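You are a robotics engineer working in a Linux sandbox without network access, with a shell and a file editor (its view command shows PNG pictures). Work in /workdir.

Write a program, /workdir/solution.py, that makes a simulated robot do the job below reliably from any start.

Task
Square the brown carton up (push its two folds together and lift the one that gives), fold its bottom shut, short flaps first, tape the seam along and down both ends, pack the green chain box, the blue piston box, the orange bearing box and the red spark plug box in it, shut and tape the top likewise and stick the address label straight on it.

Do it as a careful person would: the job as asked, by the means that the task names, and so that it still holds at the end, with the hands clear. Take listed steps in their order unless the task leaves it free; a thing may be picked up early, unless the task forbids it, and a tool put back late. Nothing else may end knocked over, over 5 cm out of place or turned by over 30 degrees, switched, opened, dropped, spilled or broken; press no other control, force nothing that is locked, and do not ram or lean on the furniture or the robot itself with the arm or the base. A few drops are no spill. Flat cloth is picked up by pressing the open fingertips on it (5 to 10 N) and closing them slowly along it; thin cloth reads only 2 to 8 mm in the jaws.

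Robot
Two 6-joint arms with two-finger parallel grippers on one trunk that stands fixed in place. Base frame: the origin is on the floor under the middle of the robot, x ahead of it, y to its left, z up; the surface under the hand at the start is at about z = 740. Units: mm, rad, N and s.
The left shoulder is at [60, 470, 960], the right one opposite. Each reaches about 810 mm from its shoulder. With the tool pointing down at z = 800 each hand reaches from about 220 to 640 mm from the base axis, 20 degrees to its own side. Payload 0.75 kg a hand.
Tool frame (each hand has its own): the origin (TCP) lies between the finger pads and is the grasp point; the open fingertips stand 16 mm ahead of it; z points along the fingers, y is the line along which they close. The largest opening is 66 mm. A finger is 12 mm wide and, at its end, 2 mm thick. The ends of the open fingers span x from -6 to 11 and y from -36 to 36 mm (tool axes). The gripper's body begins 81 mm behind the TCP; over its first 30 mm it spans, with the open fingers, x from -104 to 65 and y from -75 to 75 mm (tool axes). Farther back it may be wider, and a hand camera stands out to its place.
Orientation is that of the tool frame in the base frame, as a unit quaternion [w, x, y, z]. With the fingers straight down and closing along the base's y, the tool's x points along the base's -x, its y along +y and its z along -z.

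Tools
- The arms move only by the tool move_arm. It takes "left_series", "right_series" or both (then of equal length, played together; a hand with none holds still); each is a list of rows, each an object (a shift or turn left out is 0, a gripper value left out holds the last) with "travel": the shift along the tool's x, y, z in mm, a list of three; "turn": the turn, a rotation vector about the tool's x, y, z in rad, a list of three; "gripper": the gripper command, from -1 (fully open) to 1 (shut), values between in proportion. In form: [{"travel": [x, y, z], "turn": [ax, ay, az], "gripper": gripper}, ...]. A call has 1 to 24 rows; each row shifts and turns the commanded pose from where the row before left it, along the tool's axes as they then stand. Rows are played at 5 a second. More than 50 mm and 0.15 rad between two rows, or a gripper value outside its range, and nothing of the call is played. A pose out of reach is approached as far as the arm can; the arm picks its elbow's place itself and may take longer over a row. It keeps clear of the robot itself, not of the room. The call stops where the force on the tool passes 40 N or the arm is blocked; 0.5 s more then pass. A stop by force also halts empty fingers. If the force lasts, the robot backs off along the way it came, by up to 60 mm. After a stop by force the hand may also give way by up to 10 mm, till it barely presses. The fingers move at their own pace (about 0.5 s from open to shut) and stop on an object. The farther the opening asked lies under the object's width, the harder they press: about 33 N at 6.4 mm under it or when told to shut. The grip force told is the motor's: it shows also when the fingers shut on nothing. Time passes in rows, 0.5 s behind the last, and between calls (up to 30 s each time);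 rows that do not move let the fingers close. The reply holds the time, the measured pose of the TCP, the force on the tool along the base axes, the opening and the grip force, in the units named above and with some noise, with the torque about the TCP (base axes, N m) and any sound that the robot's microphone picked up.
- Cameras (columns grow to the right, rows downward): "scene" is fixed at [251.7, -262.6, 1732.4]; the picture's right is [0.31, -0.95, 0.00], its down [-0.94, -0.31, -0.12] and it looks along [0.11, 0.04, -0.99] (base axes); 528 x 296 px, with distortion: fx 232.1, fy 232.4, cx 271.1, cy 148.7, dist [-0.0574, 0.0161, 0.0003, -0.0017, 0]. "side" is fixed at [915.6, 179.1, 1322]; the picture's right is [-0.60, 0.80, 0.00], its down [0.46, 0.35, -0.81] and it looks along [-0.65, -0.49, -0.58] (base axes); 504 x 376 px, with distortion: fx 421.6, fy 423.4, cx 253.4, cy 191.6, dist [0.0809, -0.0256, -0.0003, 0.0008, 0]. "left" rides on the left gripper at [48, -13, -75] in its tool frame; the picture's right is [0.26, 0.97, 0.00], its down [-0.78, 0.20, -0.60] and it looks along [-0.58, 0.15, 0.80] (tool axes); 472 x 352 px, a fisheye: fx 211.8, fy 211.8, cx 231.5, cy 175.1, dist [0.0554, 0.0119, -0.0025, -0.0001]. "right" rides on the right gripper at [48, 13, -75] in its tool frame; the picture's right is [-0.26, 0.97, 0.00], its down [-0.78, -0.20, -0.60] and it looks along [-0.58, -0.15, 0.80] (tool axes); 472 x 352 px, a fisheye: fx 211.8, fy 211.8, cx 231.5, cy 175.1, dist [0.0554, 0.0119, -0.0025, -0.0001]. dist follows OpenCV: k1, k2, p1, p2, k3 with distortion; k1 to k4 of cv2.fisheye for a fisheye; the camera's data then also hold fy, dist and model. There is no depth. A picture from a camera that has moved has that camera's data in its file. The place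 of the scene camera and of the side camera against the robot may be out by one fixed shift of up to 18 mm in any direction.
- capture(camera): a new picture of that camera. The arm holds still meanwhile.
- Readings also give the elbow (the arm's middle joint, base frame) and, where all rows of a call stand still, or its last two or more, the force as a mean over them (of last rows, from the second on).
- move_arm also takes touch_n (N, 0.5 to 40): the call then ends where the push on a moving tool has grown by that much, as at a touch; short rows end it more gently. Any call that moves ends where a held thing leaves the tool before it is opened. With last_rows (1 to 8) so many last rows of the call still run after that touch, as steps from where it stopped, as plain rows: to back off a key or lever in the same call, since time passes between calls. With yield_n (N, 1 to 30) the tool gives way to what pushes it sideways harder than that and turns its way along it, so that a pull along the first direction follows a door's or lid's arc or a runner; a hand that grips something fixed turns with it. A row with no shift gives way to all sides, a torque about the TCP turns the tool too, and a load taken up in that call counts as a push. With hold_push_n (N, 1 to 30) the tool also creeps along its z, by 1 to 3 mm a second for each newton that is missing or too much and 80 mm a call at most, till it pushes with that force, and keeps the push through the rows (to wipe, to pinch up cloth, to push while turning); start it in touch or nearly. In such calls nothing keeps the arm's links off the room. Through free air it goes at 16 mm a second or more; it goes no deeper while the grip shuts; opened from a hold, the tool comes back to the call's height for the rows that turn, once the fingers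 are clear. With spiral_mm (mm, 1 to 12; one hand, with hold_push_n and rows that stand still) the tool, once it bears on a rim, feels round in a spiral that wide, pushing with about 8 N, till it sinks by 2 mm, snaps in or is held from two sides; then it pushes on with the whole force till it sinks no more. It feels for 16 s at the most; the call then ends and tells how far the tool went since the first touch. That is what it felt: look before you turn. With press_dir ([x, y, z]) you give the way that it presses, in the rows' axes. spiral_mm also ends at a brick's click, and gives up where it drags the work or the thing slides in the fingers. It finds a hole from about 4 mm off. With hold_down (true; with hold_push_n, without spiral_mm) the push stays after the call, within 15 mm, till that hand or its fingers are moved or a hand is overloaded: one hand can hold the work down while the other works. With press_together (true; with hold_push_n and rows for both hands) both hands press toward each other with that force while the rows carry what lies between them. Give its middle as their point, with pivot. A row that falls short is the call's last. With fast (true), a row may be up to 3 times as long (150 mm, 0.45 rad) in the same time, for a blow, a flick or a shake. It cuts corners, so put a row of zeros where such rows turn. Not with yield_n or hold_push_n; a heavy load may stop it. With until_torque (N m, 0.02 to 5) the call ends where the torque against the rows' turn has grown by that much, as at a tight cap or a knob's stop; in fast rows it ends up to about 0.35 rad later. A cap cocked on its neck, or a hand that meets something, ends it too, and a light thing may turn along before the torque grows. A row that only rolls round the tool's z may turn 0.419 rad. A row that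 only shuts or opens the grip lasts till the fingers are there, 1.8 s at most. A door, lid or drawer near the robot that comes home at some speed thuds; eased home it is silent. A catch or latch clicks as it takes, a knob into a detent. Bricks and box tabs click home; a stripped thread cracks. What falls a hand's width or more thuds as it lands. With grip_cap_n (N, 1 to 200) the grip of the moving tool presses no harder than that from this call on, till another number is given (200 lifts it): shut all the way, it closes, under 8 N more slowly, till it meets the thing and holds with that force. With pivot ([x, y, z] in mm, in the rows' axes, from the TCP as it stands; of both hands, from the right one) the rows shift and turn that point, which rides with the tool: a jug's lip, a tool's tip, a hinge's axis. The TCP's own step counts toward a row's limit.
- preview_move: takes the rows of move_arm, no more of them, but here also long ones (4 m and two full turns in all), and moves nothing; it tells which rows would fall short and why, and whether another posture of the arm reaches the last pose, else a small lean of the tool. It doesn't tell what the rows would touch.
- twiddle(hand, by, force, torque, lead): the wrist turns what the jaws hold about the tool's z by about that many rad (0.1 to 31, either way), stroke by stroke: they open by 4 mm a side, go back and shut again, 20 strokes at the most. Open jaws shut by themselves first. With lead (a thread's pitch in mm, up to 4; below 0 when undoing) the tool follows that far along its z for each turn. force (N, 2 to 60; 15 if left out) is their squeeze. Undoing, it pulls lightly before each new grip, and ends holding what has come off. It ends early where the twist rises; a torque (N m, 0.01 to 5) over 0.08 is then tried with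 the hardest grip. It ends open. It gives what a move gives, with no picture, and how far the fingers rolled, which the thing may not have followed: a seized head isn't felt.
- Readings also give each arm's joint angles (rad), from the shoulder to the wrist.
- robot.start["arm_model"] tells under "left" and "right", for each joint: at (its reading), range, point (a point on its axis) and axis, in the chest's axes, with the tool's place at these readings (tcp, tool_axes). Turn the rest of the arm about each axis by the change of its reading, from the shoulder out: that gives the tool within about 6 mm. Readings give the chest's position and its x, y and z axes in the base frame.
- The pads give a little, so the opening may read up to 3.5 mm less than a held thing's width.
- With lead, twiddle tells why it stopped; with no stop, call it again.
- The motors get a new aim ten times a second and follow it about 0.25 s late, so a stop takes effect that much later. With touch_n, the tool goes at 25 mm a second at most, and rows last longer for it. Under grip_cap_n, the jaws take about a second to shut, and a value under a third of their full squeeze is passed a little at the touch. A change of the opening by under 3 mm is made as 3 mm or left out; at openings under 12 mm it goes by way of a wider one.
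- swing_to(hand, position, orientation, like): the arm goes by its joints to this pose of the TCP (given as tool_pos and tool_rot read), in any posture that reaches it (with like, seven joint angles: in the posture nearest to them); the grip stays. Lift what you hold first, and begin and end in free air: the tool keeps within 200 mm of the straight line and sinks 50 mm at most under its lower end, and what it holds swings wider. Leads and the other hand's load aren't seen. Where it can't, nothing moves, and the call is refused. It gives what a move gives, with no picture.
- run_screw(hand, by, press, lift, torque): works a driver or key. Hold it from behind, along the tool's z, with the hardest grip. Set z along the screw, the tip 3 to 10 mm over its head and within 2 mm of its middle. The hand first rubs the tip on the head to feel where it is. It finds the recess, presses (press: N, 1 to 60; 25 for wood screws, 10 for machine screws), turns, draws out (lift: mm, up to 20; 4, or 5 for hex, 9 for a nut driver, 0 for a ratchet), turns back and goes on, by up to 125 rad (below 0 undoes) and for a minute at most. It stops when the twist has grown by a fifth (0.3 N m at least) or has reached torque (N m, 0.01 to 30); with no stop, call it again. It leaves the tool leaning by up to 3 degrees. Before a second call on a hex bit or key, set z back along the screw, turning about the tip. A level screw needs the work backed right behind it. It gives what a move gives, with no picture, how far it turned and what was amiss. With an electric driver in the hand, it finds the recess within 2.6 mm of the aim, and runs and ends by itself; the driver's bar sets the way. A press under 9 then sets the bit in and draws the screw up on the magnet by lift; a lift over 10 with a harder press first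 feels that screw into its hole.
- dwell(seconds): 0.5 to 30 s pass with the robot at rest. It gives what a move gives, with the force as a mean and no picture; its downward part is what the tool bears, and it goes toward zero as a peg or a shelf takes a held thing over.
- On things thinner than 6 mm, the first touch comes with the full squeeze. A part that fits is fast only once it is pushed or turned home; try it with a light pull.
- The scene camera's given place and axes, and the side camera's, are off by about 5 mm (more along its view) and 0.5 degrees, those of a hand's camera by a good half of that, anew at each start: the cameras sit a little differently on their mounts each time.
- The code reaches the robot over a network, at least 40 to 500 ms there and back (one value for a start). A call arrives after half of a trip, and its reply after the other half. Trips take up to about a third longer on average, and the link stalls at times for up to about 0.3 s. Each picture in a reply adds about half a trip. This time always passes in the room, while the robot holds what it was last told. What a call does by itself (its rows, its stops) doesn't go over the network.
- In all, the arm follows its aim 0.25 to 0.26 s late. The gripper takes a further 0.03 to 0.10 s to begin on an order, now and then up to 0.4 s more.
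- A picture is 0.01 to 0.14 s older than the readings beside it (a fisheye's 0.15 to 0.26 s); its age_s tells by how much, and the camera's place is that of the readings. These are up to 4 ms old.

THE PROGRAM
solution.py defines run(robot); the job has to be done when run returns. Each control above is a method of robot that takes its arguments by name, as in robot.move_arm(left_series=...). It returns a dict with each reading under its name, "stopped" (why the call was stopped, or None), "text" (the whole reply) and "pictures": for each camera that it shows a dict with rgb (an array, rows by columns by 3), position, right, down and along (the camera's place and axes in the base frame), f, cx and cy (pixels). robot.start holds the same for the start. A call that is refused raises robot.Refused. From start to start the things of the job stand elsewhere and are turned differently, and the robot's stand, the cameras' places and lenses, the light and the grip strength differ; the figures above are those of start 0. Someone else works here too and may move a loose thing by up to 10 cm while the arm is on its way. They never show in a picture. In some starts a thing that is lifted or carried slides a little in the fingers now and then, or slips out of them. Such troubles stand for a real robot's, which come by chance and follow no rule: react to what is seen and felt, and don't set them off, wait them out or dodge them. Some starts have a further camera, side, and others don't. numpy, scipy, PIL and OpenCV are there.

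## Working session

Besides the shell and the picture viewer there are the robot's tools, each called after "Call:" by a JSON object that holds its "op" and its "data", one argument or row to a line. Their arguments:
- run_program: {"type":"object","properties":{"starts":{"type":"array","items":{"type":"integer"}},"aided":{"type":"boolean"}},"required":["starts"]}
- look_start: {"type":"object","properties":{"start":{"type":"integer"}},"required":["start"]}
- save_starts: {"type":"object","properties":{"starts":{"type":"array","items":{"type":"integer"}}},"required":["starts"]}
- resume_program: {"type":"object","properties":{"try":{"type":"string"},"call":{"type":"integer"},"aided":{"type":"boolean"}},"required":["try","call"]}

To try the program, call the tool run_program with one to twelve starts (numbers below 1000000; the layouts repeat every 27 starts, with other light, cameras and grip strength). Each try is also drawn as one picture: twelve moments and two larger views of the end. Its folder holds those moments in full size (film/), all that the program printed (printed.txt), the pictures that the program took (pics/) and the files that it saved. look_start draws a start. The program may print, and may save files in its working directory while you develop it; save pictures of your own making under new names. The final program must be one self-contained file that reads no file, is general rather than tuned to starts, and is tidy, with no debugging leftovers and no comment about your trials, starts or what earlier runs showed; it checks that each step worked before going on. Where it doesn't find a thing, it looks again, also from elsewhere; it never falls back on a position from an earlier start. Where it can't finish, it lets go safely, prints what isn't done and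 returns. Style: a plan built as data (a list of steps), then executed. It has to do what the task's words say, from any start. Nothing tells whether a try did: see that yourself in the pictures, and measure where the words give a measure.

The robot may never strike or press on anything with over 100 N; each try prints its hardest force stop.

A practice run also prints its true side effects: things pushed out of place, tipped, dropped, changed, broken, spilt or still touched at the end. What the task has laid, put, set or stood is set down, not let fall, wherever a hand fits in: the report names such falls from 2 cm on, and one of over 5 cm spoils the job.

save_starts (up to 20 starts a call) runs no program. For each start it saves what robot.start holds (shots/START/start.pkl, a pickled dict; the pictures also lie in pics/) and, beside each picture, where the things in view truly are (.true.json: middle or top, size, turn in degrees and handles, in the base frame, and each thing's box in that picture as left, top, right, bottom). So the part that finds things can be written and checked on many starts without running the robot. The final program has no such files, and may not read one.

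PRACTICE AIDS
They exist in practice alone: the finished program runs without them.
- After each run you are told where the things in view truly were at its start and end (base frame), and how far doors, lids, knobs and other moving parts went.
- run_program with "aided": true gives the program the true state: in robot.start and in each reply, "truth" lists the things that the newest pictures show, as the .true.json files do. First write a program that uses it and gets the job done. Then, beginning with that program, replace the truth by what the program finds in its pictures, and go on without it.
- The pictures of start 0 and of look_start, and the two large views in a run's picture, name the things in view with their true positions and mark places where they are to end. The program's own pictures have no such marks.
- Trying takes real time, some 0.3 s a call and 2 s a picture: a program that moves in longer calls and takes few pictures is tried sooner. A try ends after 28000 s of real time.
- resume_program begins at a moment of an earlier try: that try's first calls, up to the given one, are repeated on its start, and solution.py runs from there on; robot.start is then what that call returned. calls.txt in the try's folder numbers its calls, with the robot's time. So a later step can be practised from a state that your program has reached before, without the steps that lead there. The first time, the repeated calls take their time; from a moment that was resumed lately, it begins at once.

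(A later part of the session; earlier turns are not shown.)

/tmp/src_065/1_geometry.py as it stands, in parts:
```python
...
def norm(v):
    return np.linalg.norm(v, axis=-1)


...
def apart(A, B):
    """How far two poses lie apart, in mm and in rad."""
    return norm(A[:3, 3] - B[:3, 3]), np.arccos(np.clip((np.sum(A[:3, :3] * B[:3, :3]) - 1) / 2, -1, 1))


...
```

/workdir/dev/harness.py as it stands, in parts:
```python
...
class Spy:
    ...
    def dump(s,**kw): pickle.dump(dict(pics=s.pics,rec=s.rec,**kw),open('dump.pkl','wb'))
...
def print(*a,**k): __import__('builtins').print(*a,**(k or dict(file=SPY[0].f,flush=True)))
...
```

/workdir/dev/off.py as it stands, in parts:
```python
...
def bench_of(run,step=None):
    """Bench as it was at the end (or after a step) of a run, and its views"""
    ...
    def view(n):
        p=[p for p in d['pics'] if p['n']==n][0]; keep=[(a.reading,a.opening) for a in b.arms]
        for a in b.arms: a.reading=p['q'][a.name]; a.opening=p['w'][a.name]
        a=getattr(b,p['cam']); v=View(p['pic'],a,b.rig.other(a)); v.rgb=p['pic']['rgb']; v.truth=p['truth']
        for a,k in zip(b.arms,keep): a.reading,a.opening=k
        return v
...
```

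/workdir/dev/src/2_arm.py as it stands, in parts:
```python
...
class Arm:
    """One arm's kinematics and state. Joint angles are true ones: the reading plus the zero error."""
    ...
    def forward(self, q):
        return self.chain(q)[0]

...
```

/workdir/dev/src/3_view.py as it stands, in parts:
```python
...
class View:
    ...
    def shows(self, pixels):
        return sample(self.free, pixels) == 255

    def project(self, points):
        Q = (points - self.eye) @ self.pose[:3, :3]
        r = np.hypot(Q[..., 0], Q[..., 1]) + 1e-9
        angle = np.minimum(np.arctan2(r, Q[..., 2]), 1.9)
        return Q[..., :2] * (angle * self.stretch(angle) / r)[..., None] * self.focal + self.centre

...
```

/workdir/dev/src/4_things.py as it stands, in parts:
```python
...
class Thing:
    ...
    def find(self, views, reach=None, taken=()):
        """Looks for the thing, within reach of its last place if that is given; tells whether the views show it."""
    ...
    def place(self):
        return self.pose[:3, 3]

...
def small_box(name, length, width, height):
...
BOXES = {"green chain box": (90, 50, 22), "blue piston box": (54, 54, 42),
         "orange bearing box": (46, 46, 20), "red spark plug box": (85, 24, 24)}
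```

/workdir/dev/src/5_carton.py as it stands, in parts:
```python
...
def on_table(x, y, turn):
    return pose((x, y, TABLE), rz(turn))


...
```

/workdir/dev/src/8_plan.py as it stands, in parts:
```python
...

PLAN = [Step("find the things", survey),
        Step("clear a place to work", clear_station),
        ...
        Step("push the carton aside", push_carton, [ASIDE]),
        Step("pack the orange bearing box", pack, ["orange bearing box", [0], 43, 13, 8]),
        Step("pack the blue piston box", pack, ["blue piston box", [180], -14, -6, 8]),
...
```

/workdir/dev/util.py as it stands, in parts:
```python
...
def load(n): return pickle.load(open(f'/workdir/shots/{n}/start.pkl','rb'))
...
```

```bash
cd /workdir; cat > /tmp/j.py <<'E'
import sys; sys.path.insert(0,'/workdir/dev')
from util import *
import numpy as np, pickle
np.set_printoptions(suppress=True,linewidth=200,precision=1)
d=pickle.load(open('/workdir/runs/076_start81/dump.pkl','rb'))
for name,order,reading,sense,push,aim,n in d['rec']:
    if name=='left' and 40<n<125: print(n,name[0],'aim',np.degrees(aim),'miss mrad',1000*(reading-aim),'order-aim',1000*(order-aim),'sense',sense)
E
dev/py /tmp/j.py; grep -c . runs/076_start81/log.txt; grep -E "^#" runs/076_start81/log.txt | grep -E "[a-z]{4}" | cut -c1-330 | head; sed -n '/^def _spied/,/^Rig.send/p' dev/harness.py >/dev/null; ls runs/076_start81
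```

```text
41 l aim [ 26.7 -12.2 107.6   4.5  84.8  28.7] miss mrad [  9.6  -9.8   1.6 -13.6  -2.   10.3] order-aim [ -3.7 -18.    0.8   2.7   1.4  -3.7] sense [-1. -1.  1.  1.  1. -1.]
42 l aim [ 26.7 -12.2 107.6   4.5  84.8  28.7] miss mrad [  9.6  -9.8   1.6 -13.6  -2.   10.3] order-aim [ -3.7 -18.    0.8   2.7   1.4  -3.7] sense [-1. -1.  1.  1.  1. -1.]
54 l aim [73.4 56.3 41.2  3.  42.7 55.2] miss mrad [ -1.8   1.6   1.6 -29.8   6.3   3.3] order-aim [  3.5 -10.9 -14.6  -3.4  -4.4   3.3] sense [ 1.  1. -1. -1. -1.  1.]
57 l aim [ 26.7 -12.2 107.6   4.5  84.8  28.7] miss mrad [ 12.6  -4.8  -5.4 -12.6  -2.   12.3] order-aim [ -3.6 -17.5   0.7   2.6   1.4  -3.6] sense [-1. -1.  1.  1.  1. -1.]
63 l aim [58.5 52.2 40.4  4.5 59.6  0.4] miss mrad [ -0.3  -3.7  11.2 -17.6  -3.   -3.8] order-aim [  3.6 -10.  -14.6   2.9  -4.   -3.6] sense [ 1.  1. -1.  1. -1. -1.]
68 l aim [ 54.1  45.8  73.3  12.4  42.1 -20.2] miss mrad [  0.1  12.9  -0.5 -29.2  -4.3  20.1] order-aim [ -3.9 -25.6   1.4   3.6  -3.6  -3.9] sense [-1. -1.  1.  1. -1. -1.]
69 l aim [ 54.1  50.2  73.3  13.1  37.8 -21.2] miss mrad [ -6.9 -18.4   6.7 -14.3  18.   -4.7] order-aim [-4.1  1.  -2.   3.1 -2.6 -4.1] sense [-1.  1. -0.  1. -1. -1.]
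70 l aim [ 54.4  51.6  68.9  12.5  40.6 -20.1] miss mrad [ -6.   -6.4   0.9 -34.4   9.   15.8] order-aim [  4.1  -8.7 -14.8  -2.7   0.3   4.1] sense [ 1.  1. -1. -1.  1.  1.]
71 l aim [ 54.4  51.6  68.9  12.5  40.6 -20.1] miss mrad [ -4.   -4.4  -0.1 -30.4   4.   15.8] order-aim [  4.1  -8.7 -14.8  -2.7   0.3   4.1] sense [ 1.  1. -1. -1.  1.  1.]
72 l aim [ 54.4  51.6  68.9  12.5  40.6 -20.1] miss mrad [ -2.   -0.4  -7.1 -30.4  16.   17.8] order-aim [ 38.9 -17.7 -34.9   6.6 -14.1   4.1] sense [ 1.  1. -1. -1.  1.  1.]
73 l aim [ 54.4  51.6  68.9  12.4  40.6 -20.1] miss mrad [ -4.    0.9  -9.2 -25.2  14.8  15.5] order-aim [ 26.1 -20.5 -27.1   3.2  -8.8   4.1] sense [ 1.   0.3 -0.9 -1.   1.   1. ]
74 l aim [  51.9   46.3   92.7  103.6   12.5 -111.8] miss mrad [  -4.   -13.4  -29.1 -416.4  -22.8  398.6] order-aim [  5.1 -24.1  -3.5   5.6   4.3  -4.1] sense [-1.  -0.6  1.   1.   1.  -1. ]
75 l aim [  51.9   46.2   92.7  103.4   12.5 -111.6] miss mrad [  -4.   -12.7  -29.2 -402.4  -18.8  377.6] order-aim [ -4.1 -24.6   2.2   0.9   3.2   0. ] sense [-1.  -0.9  1.   0.   1.   0. ]
76 l aim [  50.2   33.1  104.3   95.2   13.5 -104.5] miss mrad [   4.3    5.6  -53.6 -446.2  -10.2  428.7] order-aim [ -4.1 -24.7   2.1  -2.3   2.9   4.1] sense [-1. -1.  1. -1.  1.  1.]
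77 l aim [ 60.5  30.1  75.6   7.1  34.5 -93.5] miss mrad [   7.6   50.3 -120.4  -56.3  107.1   42.7] order-aim [  4.1 -26.8 -15.9  -2.6  -0.5   4.4] sense [ 1. -1. -1. -1.  1.  1.]
82 l aim [ 26.7 -12.2 107.6   4.5  84.8  28.7] miss mrad [  59.6   47.2 -119.4  -45.6   93.    56.3] order-aim [ -3.3 -17.1  -0.   -2.9   1.2   3.3] sense [-1. -1.  1. -1.  1.  1.]
83 l aim [ 26.7 -12.2 107.6   4.5  84.8  28.7] miss mrad [  59.6   47.2 -119.4  -45.6   93.    56.3] order-aim [ -3.3 -17.1  -0.   -2.9   1.2   3.3] sense [-1. -1.  1. -1.  1.  1.]
92 l aim [65.2 22.2 66.3  2.9 51.7 55.4] miss mrad [  12.8  106.4 -192.5  -37.   135.5   19.2] order-aim [  5.6  -2.7 -18.6  -5.   -5.4   5.3] sense [ 1.  1. -1. -1. -1.  1.]
97 l aim [ 58.1  36.3  49.9  23.7  64.4 145.4] miss mrad [  14.3  130.2 -251.4  -56.4  153.5   69.7] order-aim [ -2.2 -11.6 -11.2   2.9  -0.4   2.2] sense [-1.  1. -1.  1.  1.  1.]
98 l aim [ 58.1  36.3  49.9  23.7  64.4 145.4] miss mrad [  14.3  130.2 -251.4  -56.4  153.5   69.7] order-aim [ -2.2 -11.6 -11.2   2.9  -0.4   2.2] sense [-1.  1. -1.  1.  1.  1.]
99 l aim [ 58.1  36.6  60.7  26.1  53.9 140.9] miss mrad [  14.3   76.6 -180.1  -63.8  109.7   71.7] order-aim [  0.  -16.9  -7.    1.2  -1.4   0. ] sense [-1.  1.  1.  1. -1. -1.]
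100 l aim [ 58.1  36.6  60.7  26.1  53.9 140.9] miss mrad [  14.3   76.6 -161.1  -61.8  100.7   69.7] order-aim [  0.  -16.9  -7.    1.2  -1.4   0. ] sense [-1.  1.  1.  1. -1. -1.]
101 l aim [ 58.1  36.1  52.1  24.1  62.5 144.7] miss mrad [  21.3  108.1 -213.9  -52.3  146.1   73.9] order-aim [  0.  -16.9  -7.1   1.2  -1.5   0. ] sense [-1.  -0.6 -1.  -1.   1.   1. ]
102 l aim [ 58.1  36.6  60.7  26.1  53.9 140.9] miss mrad [  11.3   77.6 -166.1  -67.8  110.7   72.7] order-aim [  0.  -16.9  -7.    1.2  -1.4   0. ] sense [-1.  1.  1.  1. -1. -1.]
103 l aim [ 58.1  36.6  60.7  26.1  53.9 140.9] miss mrad [   9.3   77.6 -149.1  -63.8   98.7   67.7] order-aim [  0.  -16.9  -7.    1.2  -1.4   0. ] sense [-1.  1.  1.  1. -1. -1.]
104 l aim [ 58.1  36.2  51.1  23.9  63.5 145.1] miss mrad [   9.3  103.9 -203.1  -56.3  124.5   63.3] order-aim [  0.  -16.9  -7.    1.2  -1.5   0. ] sense [-1.   0.1 -1.  -1.   1.   1. ]
105 l aim [ 62.3  20.   66.8   2.9  53.5 130.3] miss mrad [   7.2  115.4 -179.8  -28.   122.9   17.9] order-aim [  0.  -15.3  -7.4  -0.6  -2.3  -0.3] sense [ 1. -1.  1. -1. -1. -1.]
110 l aim [ 26.7 -12.2 107.6   4.5  84.8  28.7] miss mrad [  59.6   47.2 -117.4  -40.6   86.    66.3] order-aim [ -1.3 -13.4  -4.6   0.7   0.2  -1.3] sense [-1. -1.  1.  1.  1. -1.]
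116 l aim [61.  22.  57.3  3.6 73.  50.8] miss mrad [  20.1  129.3 -242.2  -36.7  154.1   14.6] order-aim [  3.1  -9.4 -14.1  -3.1  -3.8   2.9] sense [ 1.  1. -1. -1. -1.  1.]
121 l aim [48.5 42.1 42.5 32.3 63.5 96.4] miss mrad [  20.   162.9 -340.   -82.3  177.7  115.8] order-aim [  0.  -19.2  -7.8   1.6  -2.   -0.2] sense [-1.  1. -1.  1. -1.  1.]
122 l aim [42.  42.7 53.  27.7 64.4 93. ] miss mrad [  38.6   77.5 -170.8  -60.9  101.4   78.9] order-aim [-11.1  -1.8   2.2  -7.4   0.7  -0.2] sense [-1.  -0.7  1.   1.  -1.  -1. ]
123 l aim [46.5 39.9 46.4 33.8 62.9 93.5] miss mrad [  14.1  129.9 -250.   -80.1  139.1  103.6] order-aim [  0.  -18.9  -7.8   1.7  -1.9  -0.2] sense [ 1. -1. -1.  1.  1.  1.]
124 l aim [61.4 27.8 46.6  3.4 77.9 92.7] miss mrad [  11.8  202.5 -374.6  -25.7  221.2   16.7] order-aim [  0.  -16.9  -7.5  -0.7  -1.9  -0.3] sense [ 1.  -1.   0.3 -1.   1.  -1. ]
146
#134 337s L [347 -91 908] e[0 0 0] w0.0 f6 R [ 439 -136  899] e[0 0 0] w0.0 f14 left hand out of reach, approached as far as the arm can: row 14 (row 14: the arm is stretched; short by 6.0 mm and 0.017 rad)
calls.txt
dump.pkl
film
film.png
keys.pkl
log.txt
pics
printed.txt
snaps.pkl
solution.py
```

```bash
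cd /workdir; for f in runs/0[4-7]*/log.txt; do grep -A2 -E "^#.*held thing left" $f | cut -c1-330 | sed -E 's/\| carton.*inside[^|]*//; s/stopped in (row [0-9]+).*/\1/; s/!! TROUBLE.*\[.([a-z_]+):.*/ \1/; s/ [A-Z]{2}:-?[0-9]+//g' | tr '\n' ' ' | sed "s|^|$(dirname $f | cut -c6-) |" | cut -c1-420; grep -q "held thing left" $f && echo; done; grep -h "slipped out" runs/0[4-7]*/log.txt | grep Could | sort | uniq -c
```

```text
057_start19 #331 885s L [414  36 861] e[0 0 0] w0.0 row 18 !! TROUBLE Trouble('a move ended early (row 18    T#332 pic34 | carton [398, -168, 792] y148.0 t90 | gun [382, -132, 993] y-129.0 t72 

062_start19 #170 396s R [ 434 -482  991] e[0 0 0] w0.0 row 21 !! TROUBLE Trouble('a move ended early (row 21    T#171 pic25 | gun [413, -499, 769] y-1.0 t0 

071_start58 #306 704s R [399 -49 799] e[0 0 0] w0.0 f3 row 6 !! TROUBLE Trouble('a move ended early (row 6    T#307 pic87 | orange [387, -54, 763] y-63.0 t90 

071_start66 #348 848s R [ 407 -534  818] e[0 0 0] w0.0 f1 row 5 !! TROUBLE Trouble('a move ended early (row 5    T#349 pic102 | gun [461, -511, 769] y2.0 t0 

076_start82 #250 581s R [412 -41 905] e[0 0 0] w0.0 f2 row 4 !! TROUBLE Trouble('a move ended early (row 4    T#251 pic71 | orange [432, -38, 763] y-25.0 t90 -- #318 716s R [269  35 800] e[0 0 0] w0.0 f10 row 6 !! TROUBLE Trouble('a move ended early (row 6    T#319 pic89 | green [275, 25, 751] y-37.0 t0 

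076_start84 #239 619s L [424 -26 791] e[0 0 0] w0.0 f5 row 6 !! TROUBLE Trouble('a move ended early (row 6    T#240 pic71 | orange [473, 1, 750] y-42.0 t0 -- #354 862s L [512 151 801] e[0 0 0] w0.0 f5 row 6 !! TROUBLE Trouble('a move ended early (row 6    T#355 pic100 | carton [318, -318, 792] y150.0 t90 | red [506, 150, 752] y20.0 t0 

076_start97 #258 629s R [401 -34 797] e[0 0 0] w0.0 f1 row 6 !! TROUBLE Trouble('a move ended early (row 6    T#259 pic72 | inside [356, -256, 748] y150.0 tNone | orange [392, -39, 750] y36.0 t0 -- #301 708s R [378 -47 812] e[0 0 0] w0.0 f1 row 6 !! TROUBLE Trouble('a move ended early (row 6    T#302 pic83 | carton [320, -318, 792] y150.0 t90 | blue [376, -47, 761] y122.0 t0 
```

```bash
cd /workdir; cat > /tmp/j.py <<'E'
from off import *
import glob,pickle,re
res=[]
for run in sorted(glob.glob('/workdir/runs/07[0-6]_*')):
    if 'start81' in run: continue
    try: d=pickle.load(open(run+'/dump.pkl','rb'))
    except Exception: continue
    A={h:Arm(h,d['start']) for h in ('left','right')}
    pics={p['n'] for p in d['pics'] if p['cam'] in A}
    for name,order,reading,sense,push,aim,n in d['rec']:
        if n+1 in pics and not push.any():
            a=A[name]; res.append((*apart(a.forward(reading),a.forward(aim)),n,int(run.split('start')[1]),name=='left'))
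r=np.array(res); np.set_printoptions(precision=3)
print(len(r),np.percentile(r[:,0],[50,90,99,100]),np.percentile(r[:,1],[50,90,99,100]))
print(r[np.argsort(-r[:,0])[:8]]); print(r[np.argsort(-r[:,1])[:8]])
d=pickle.load(open('/workdir/runs/076_start81/dump.pkl','rb')); a=Arm('left',d['start'])
for name,order,reading,sense,push,aim,n in d['rec']:
    if name=='left' and 60<n<125: print(n,np.round(apart(a.forward(reading),a.forward(aim)),3),end=' ')
E
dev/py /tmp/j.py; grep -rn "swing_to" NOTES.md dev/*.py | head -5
```

```text
1897 [ 3.408  6.596 11.346 29.511] [0.011 0.019 0.026 0.047]
[[ 29.511   0.01   90.     56.      0.   ]
 [ 24.681   0.013 104.     56.      0.   ]
 [ 20.501   0.019  93.     56.      0.   ]
 [ 20.496   0.026 118.     56.      0.   ]
 [ 20.102   0.022  87.     56.      0.   ]
 [ 18.533   0.029 107.     56.      0.   ]
 [ 18.26    0.032 121.     56.      0.   ]
 [ 17.488   0.029 132.     56.      0.   ]]
[[ 10.784   0.047 129.     56.      0.   ]
 [ 14.361   0.037 135.     56.      0.   ]
 [ 12.156   0.036 115.     56.      0.   ]
 [ 10.613   0.035 479.     97.      0.   ]
 [ 15.297   0.034 382.     66.      0.   ]
 [ 14.981   0.033  52.     66.      1.   ]
 [ 13.448   0.032 386.     66.      0.   ]
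 [ 16.08    0.032 101.     56.      0.   ]]
63 [3.967 0.02 ] 68 [8.876 0.023] 69 [9.103 0.015] 70 [8.095 0.024] 71 [6.394 0.021] 72 [4.791 0.022] 73 [5.274 0.018] 74 [8.433 0.051] 75 [7.912 0.05 ] 76 [5.028 0.06 ] 77 [11.293  0.047] 82 [25.252  0.053] 83 [25.252  0.053] 92 [16.669  0.056] 97 [12.893  0.055] 98 [12.893  0.055] 99 [16.877  0.034] 100 [12.795  0.04 ] 101 [12.379  0.061] 102 [11.585  0.047] 103 [10.743  0.05 ] 104 [11.197  0.049] 105 [19.862  0.062] 110 [25.574  0.045] 116 [17.271  0.052] 121 [13.497  0.049] 122 [19.453  0.047] 123 [12.561  0.061] 124 [16.941  0.054] dev/lib.py:122:        s.take(s.robot.swing_to(hand=h,position=T[:3,3].tolist(),orientation=quat(T[:3,:3]),**kw))
```

```bash
cd /workdir; ls -d runs/07*start56; cat > /tmp/j.py <<'E'
from off import *
import glob,pickle,re
run=sorted(glob.glob('/workdir/runs/07*_start56'))[0]; print(run)
d=pickle.load(open(run+'/dump.pkl','rb')); a=Arm('right',d['start'])
np.set_printoptions(precision=1)
for name,order,reading,sense,push,aim,n in d['rec']:
    if name=='right' and 66<n<95: print(n,np.round(apart(a.forward(reading),a.forward(aim))[0]),'aim',np.degrees(aim),'miss',1000*(reading-aim))
E
dev/py /tmp/j.py; grep -E "^#(7[0-9]|8[0-9]) |^==" runs/070_start56/log.txt | head -30| cut -c1-250; sed -n 110,130p dev/lib.py
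```

```text
runs/071_start56
/workdir/runs/071_start56
67 3.0 aim [ 20.1  -1.1 117.8  21.8  52.6 -70.3] miss [ 1.9  2.6  4.4 10.  -2.9 -4.5]
68 3.0 aim [ 46.5 -13.2 125.9   3.2  37.6 -54.3] miss [-3.6 -8.8 -0.8  1.4  4.  -1.2]
73 2.0 aim [ 75.4  12.3 117.5 -48.1  56.2  24.4] miss [-0.5  0.3 -2.6 -2.9  6.3  2.8]
74 2.0 aim [ 75.4  12.3 117.5 -48.1  56.2  24.4] miss [-0.5  0.3 -4.6 -4.9  6.3  2.8]
75 4.0 aim [ 64.3  13.3 114.2 -50.1  51.   15.5] miss [ 9.   3.1  3.1  0.6  6.4 11. ]
76 2.0 aim [ 64.3  13.3 114.2 -50.1  51.   15.5] miss [ 4.  -2.9  1.1  0.6  8.4  8. ]
77 5.0 aim [ 60.6   5.7 103.3 -41.9  61.4  -3.1] miss [ 7.4 -0.1  8.3  5.2  4.7  9.2]
78 3.0 aim [ 30.2  11.4  91.2   0.9  75.7 -60.8] miss [-5.3 -0.8 -8.1  8.8  2.6 -4.7]
79 22.0 aim [ 30.2  12.3  93.7   0.9  72.3 -60.8] miss [ -7.3 -33.2 -23.6   7.8   2.5  -4.7]
80 0.0 aim [ 29.9  10.4  92.3   1.4  72.7 -61.1] miss [0. 0. 0. 0. 0. 0.]
83 22.0 aim [ 29.9  10.4  92.3   1.4  72.7 -61.1] miss [ -0.   0.  75.   0. -82.   0.]
84 24.0 aim [ 29.9  10.4  92.3   1.4  72.7 -61.1] miss [ -0.   0.  82.   0. -91.   0.]
85 31.0 aim [ 29.9   9.1  76.8   1.4  89.5 -60.9] miss [ -0.  -23.4 129.9  -6.7 -99.5   4.5]
86 25.0 aim [ 28.2 -12.1 107.2   0.9  83.2  27.2] miss [  3.2 -16.   98.7  -3.2 -90.9  -4.1]
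87 20.0 aim [ 53.5 -12.6 125.3  -1.5  37.6  52.1] miss [ 21.4   7.5  70.6 -47.3 -94.7  55.8]
90 30.0 aim [ 54.  -23.  121.3  -1.2  52.   52. ] miss [ 24.1   0.9  95.2 -29.2 -90.9  39.3]
93 21.0 aim [ 53.5 -12.6 125.3  -1.5  37.6  52.1] miss [ 18.4  11.5  67.6 -30.3 -94.7  34.8]
        if r.get('truth'):
            t=r['truth']; t=t['things'] if isinstance(t,dict) else t
            s.truth.update({x['name']:x for x in t}); s.fresh={x['name']:x for x in t}
        return r
    def note(s,what,hands):
        r=s.r; extra=[l for l in r['text'].split('\n') if not any(k in l for k in ['_tool_','_wrist_force','_ft_torque','_grip_width','_finger_force','_joint angles','_elbow','chest ','clock','joints allow','_mean force'])]
        s.log('%.1f'%s.clock,what,*extra)
        for h in hands:
            s.log('    ',h,s.T[h][:3,3],'err',s.T[h][:3,3]-s.cmd[h][:3,3],'rot',np.degrees(rv(s.T[h][:3,:3]@s.cmd[h][:3,:3].T)).round(1),'F',s.F[h],'w',s.w[h],s.gf[h])
            s.hist.append((h,what,s.cmd[h].copy(),s.T[h].copy(),s.q[h].copy(),s.F[h].copy(),s.M[h].copy(),r['stopped']))
    def swing(s,h,T,like=None):
        kw={} if like is None else dict(like=np.insert(like,2,0).tolist())
        s.take(s.robot.swing_to(hand=h,position=T[:3,3].tolist(),orientation=quat(T[:3,:3]),**kw))
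        s.cmd[h]=T.copy(); s.note('swing',[h])
    def move(s,left=None,right=None,grip=None,step=40.,turn=0.14,hold=0,**kw):
        ways={h:(w if isinstance(w,list) else [w]) for h,w in (('left',left),('right',right)) if w is not None}
        grip=grip or {}
        for h in grip: ways.setdefault(h,[s.cmd[h]]*max([1]+[len(w) for w in ways.values()]))
        seq={h:[s.cmd[h]] for h in ways}
        for k in range(len(next(iter(ways.values())))):
            A={h:seq[h][-1] for h in ways}grep: runs/070_start56/log.txt: No such file or directory
```

```bash
cd /workdir; grep -E -A1 "^#(7[7-9]|8[0-6]) " runs/071_start56/log.txt | cut -c1-330 | head -30
```

```text
#77 218s R [ 376 -169  986] e[-4  0 -3] w2.3 f8
#78 222s R [ 417 -262  964] e[2 0 3] w2.3 f9
#79 224s R [ 422 -260  963] e[ 6  2 21] w2.3 f26
#80 226s R [ 421 -260  963] e[0 0 0] w40.3 f2 right hand out of reach, approached as far as the arm can: row 1 (row 1: the arm can't take that pose from this posture; short by 0.0 mm and 0.07 rad)
!! TROUBLE Trouble('a move ended early (out of reach)') ['stand_up:bench.grip({arm: 40})', 'grip:self.play({}, grips, settle=2, **options)', 'play:self.send({arm: track[first:first + 25] for arm, t', '_spied:try: _send(self,tracks,grips,options)']
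--
#83 228s L [ 318  331 1026] e[-1  1  0] w66.1 f5 R [ 417 -262  941] e[ -4  -2 -22] w40.3 f6
#84 230s L [ 318  331 1026] e[-1  1  0] w66.1 f5 R [ 417 -262  939] e[ -4  -2 -24] w60.5 f7
#85 232s R [ 415 -265 1023] e[ -6  -5 -30] w60.5 f6
#86 237s L [ 320  330 1026] e[-1  0  2] w66.1 f2 R [ 314 -333  999] e[ -6  -3 -25] w66.1 f7
#87 240s L [303 -22 960] e[2 1 0] w66.1 f12 R [ 280 -176  941] e[ -5  -2 -19] w66.1 f5
```

```bash
cd /workdir; sed -n '/^def spot/,/^def [a-z_]*(.*/p' dev/src/3_view.py | head -60; cat > /tmp/j.py <<'E'
from off import *
def both(b,name,views,place,label):
    L,W,H=BOXES[name]; o=[]
    for dims in ((L,W,H),(L,H,W)):
        t=small_box(name,*dims); t.pose=on_table(*place[:2],0); ok=t.find(views,100)
        o.append('%.2f %s %.0f'%(t.score,t.place[:2].round(),t.turn))
    print(label,name,o)
b=bench_of('076_start82'); o='orange bearing box'
for ns in ((266,268),(264,),(271,),(266,268,271)): both(b,o,[b.view(n) for n in ns],(420,-30),'82 edge %s'%(ns,))
b=bench_of('071_start58'); print([(p['n'],p['cam']) for p in b.d['pics'] if 306<p['n']<345])
for run in ('076_start82','076_start84','076_start97','076_start83','076_start94'):
    b=bench_of(run,'find the things'); ns=[p['n'] for p in b.d['pics'] if p['cam'] in('left','right')][:12]; V=[b.view(n) for n in ns]
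    for name in list(BOXES)[:3]:
        pl=b.boxes[name].place; near=sorted(V,key=lambda v:norm(v.eye-pl)+1000*(not v.shows(v.project(pl[None])).all()))[:2]
        both(b,name,near,pl,run[-2:]+' flat')
E
dev/py /tmp/j.py
```

```text
def spot(views, zones, height, x, y, turns, step=2.5, taken=()):
    """Where on the table a pattern fits best, and how well. A zone is (kind, weight, x range, y range)."""
    size = int(max(np.hypot(np.abs(xs).max(), np.abs(ys).max()) for _, _, xs, ys in zones) / step) + 1
    border = np.array([-size, size]) * step
    grid = level_grid(x + border, y + border, TABLE + height, step)
    maps = from_above(views, [zone[0] for zone in zones], grid)
    grid = grid[size:-size, size:-size]
    barred = gaps(np.dstack([grid, np.zeros(grid.shape[:2])]), taken) < 5
    offsets = level_grid(border + [0, step / 2], border + [0, step / 2], 0, step)
    best = -np.inf, None
    for turn in turns:
        local, kernels = offsets @ rz(turn), dict.fromkeys(maps, 0)
        for kind, weight, *ranges in zones:
            inside = np.prod([ramp(np.minimum(local[..., i] - low, high - local[..., i]), -step / 2, step / 2)
                              for i, (low, high) in enumerate(ranges)], 0)
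            kernels[kind] = kernels[kind] + weight * inside / inside.sum()
        score = sum(cv2.filter2D(maps[kind], -1, kernel.astype(np.float32)) for kind, kernel in kernels.items())
        score = score[size:-size, size:-size] - 9 * barred
        if score.max() > best[0]:
            best = score.max(), pose(grid.reshape(-1, 3)[score.argmax()] - height * Z, rz(turn))
    return best


def edges(solids, step=6):Traceback (most recent call last):
  File "/tmp/j.py", line 9, in <module>
    for ns in ((266,268),(264,),(271,),(266,268,271)): both(b,o,[b.view(n) for n in ns],(420,-30),'82 edge %s'%(ns,))
                                                                 ~~~~~~^^^
  File "/workdir/dev/off.py", line 31, in view
    p=[p for p in d['pics'] if p['n']==n][0]; keep=[(a.reading,a.opening) for a in b.arms]
      ~~~~~~~~~~~~~~~~~~~~~~~~~~~~~~~~~~~^^^
IndexError: list index out of range
```

```bash
cd /workdir; sed -i 's/((266,268),(264,),(271,),(266,268,271))/((267,269),(265,),(272,),(267,269,272))/' /tmp/j.py; dev/py /tmp/j.py
```

```text
82 edge (267, 269) orange bearing box ['1.16 [432. -18.] -25', '1.63 [428. -27.] -24']
82 edge (265,) orange bearing box ['0.99 [431. -14.] -13', '1.44 [428. -27.] -23']
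82 edge (272,) orange bearing box ['0.77 [430. -16.] -13', '1.23 [429. -28.] -24']
82 edge (267, 269, 272) orange bearing box ['0.80 [430. -16.] -13', '1.17 [429. -28.] -23']
[(307, 'scene'), (308, 'side'), (315, 'right'), (316, 'left'), (318, 'right'), (319, 'scene'), (322, 'left'), (332, 'right'), (336, 'scene'), (337, 'side'), (343, 'right'), (344, 'left')]
82 flat green chain box ['1.64 [334.  -7.] 19', '1.27 [329.   2.] 13']
82 flat blue piston box ['1.38 [269. 133.] -40', '1.43 [272. 128.] 49']
82 flat orange bearing box ['1.03 [530. -22.] -19', '1.42 [517. -17.] 66']
84 flat green chain box ['1.70 [392.  91.] 84', '1.44 [377.  91.] 85']
84 flat blue piston box ['1.41 [448. 258.] 10', '1.21 [449. 251.] 9']
84 flat orange bearing box ['1.05 [556.  37.] -16', '1.87 [553.  29.] -13']
97 flat green chain box ['1.70 [285. 117.] -62', '1.65 [296. 122.] -63']
97 flat blue piston box ['1.47 [431.  38.] 36', '1.44 [426.  43.] 37']
97 flat orange bearing box ['1.06 [528. -63.] 27', '1.48 [523. -59.] 13']
83 flat green chain box ['1.46 [246. 104.] 76', '1.22 [261. 102.] 76']
83 flat blue piston box ['1.39 [352. 101.] 25', '1.35 [346.  99.] -66']
83 flat orange bearing box ['0.71 [364. 207.] 31', '1.10 [371. 198.] -13']
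94 flat green chain box ['1.67 [272.  78.] 63', '1.49 [286.  73.] 64']
94 flat blue piston box ['1.25 [480. -32.] -19', '1.25 [476. -33.] -19']
94 flat orange bearing box ['1.07 [374.  71.] -29', '1.11 [367.  78.] 69']
```

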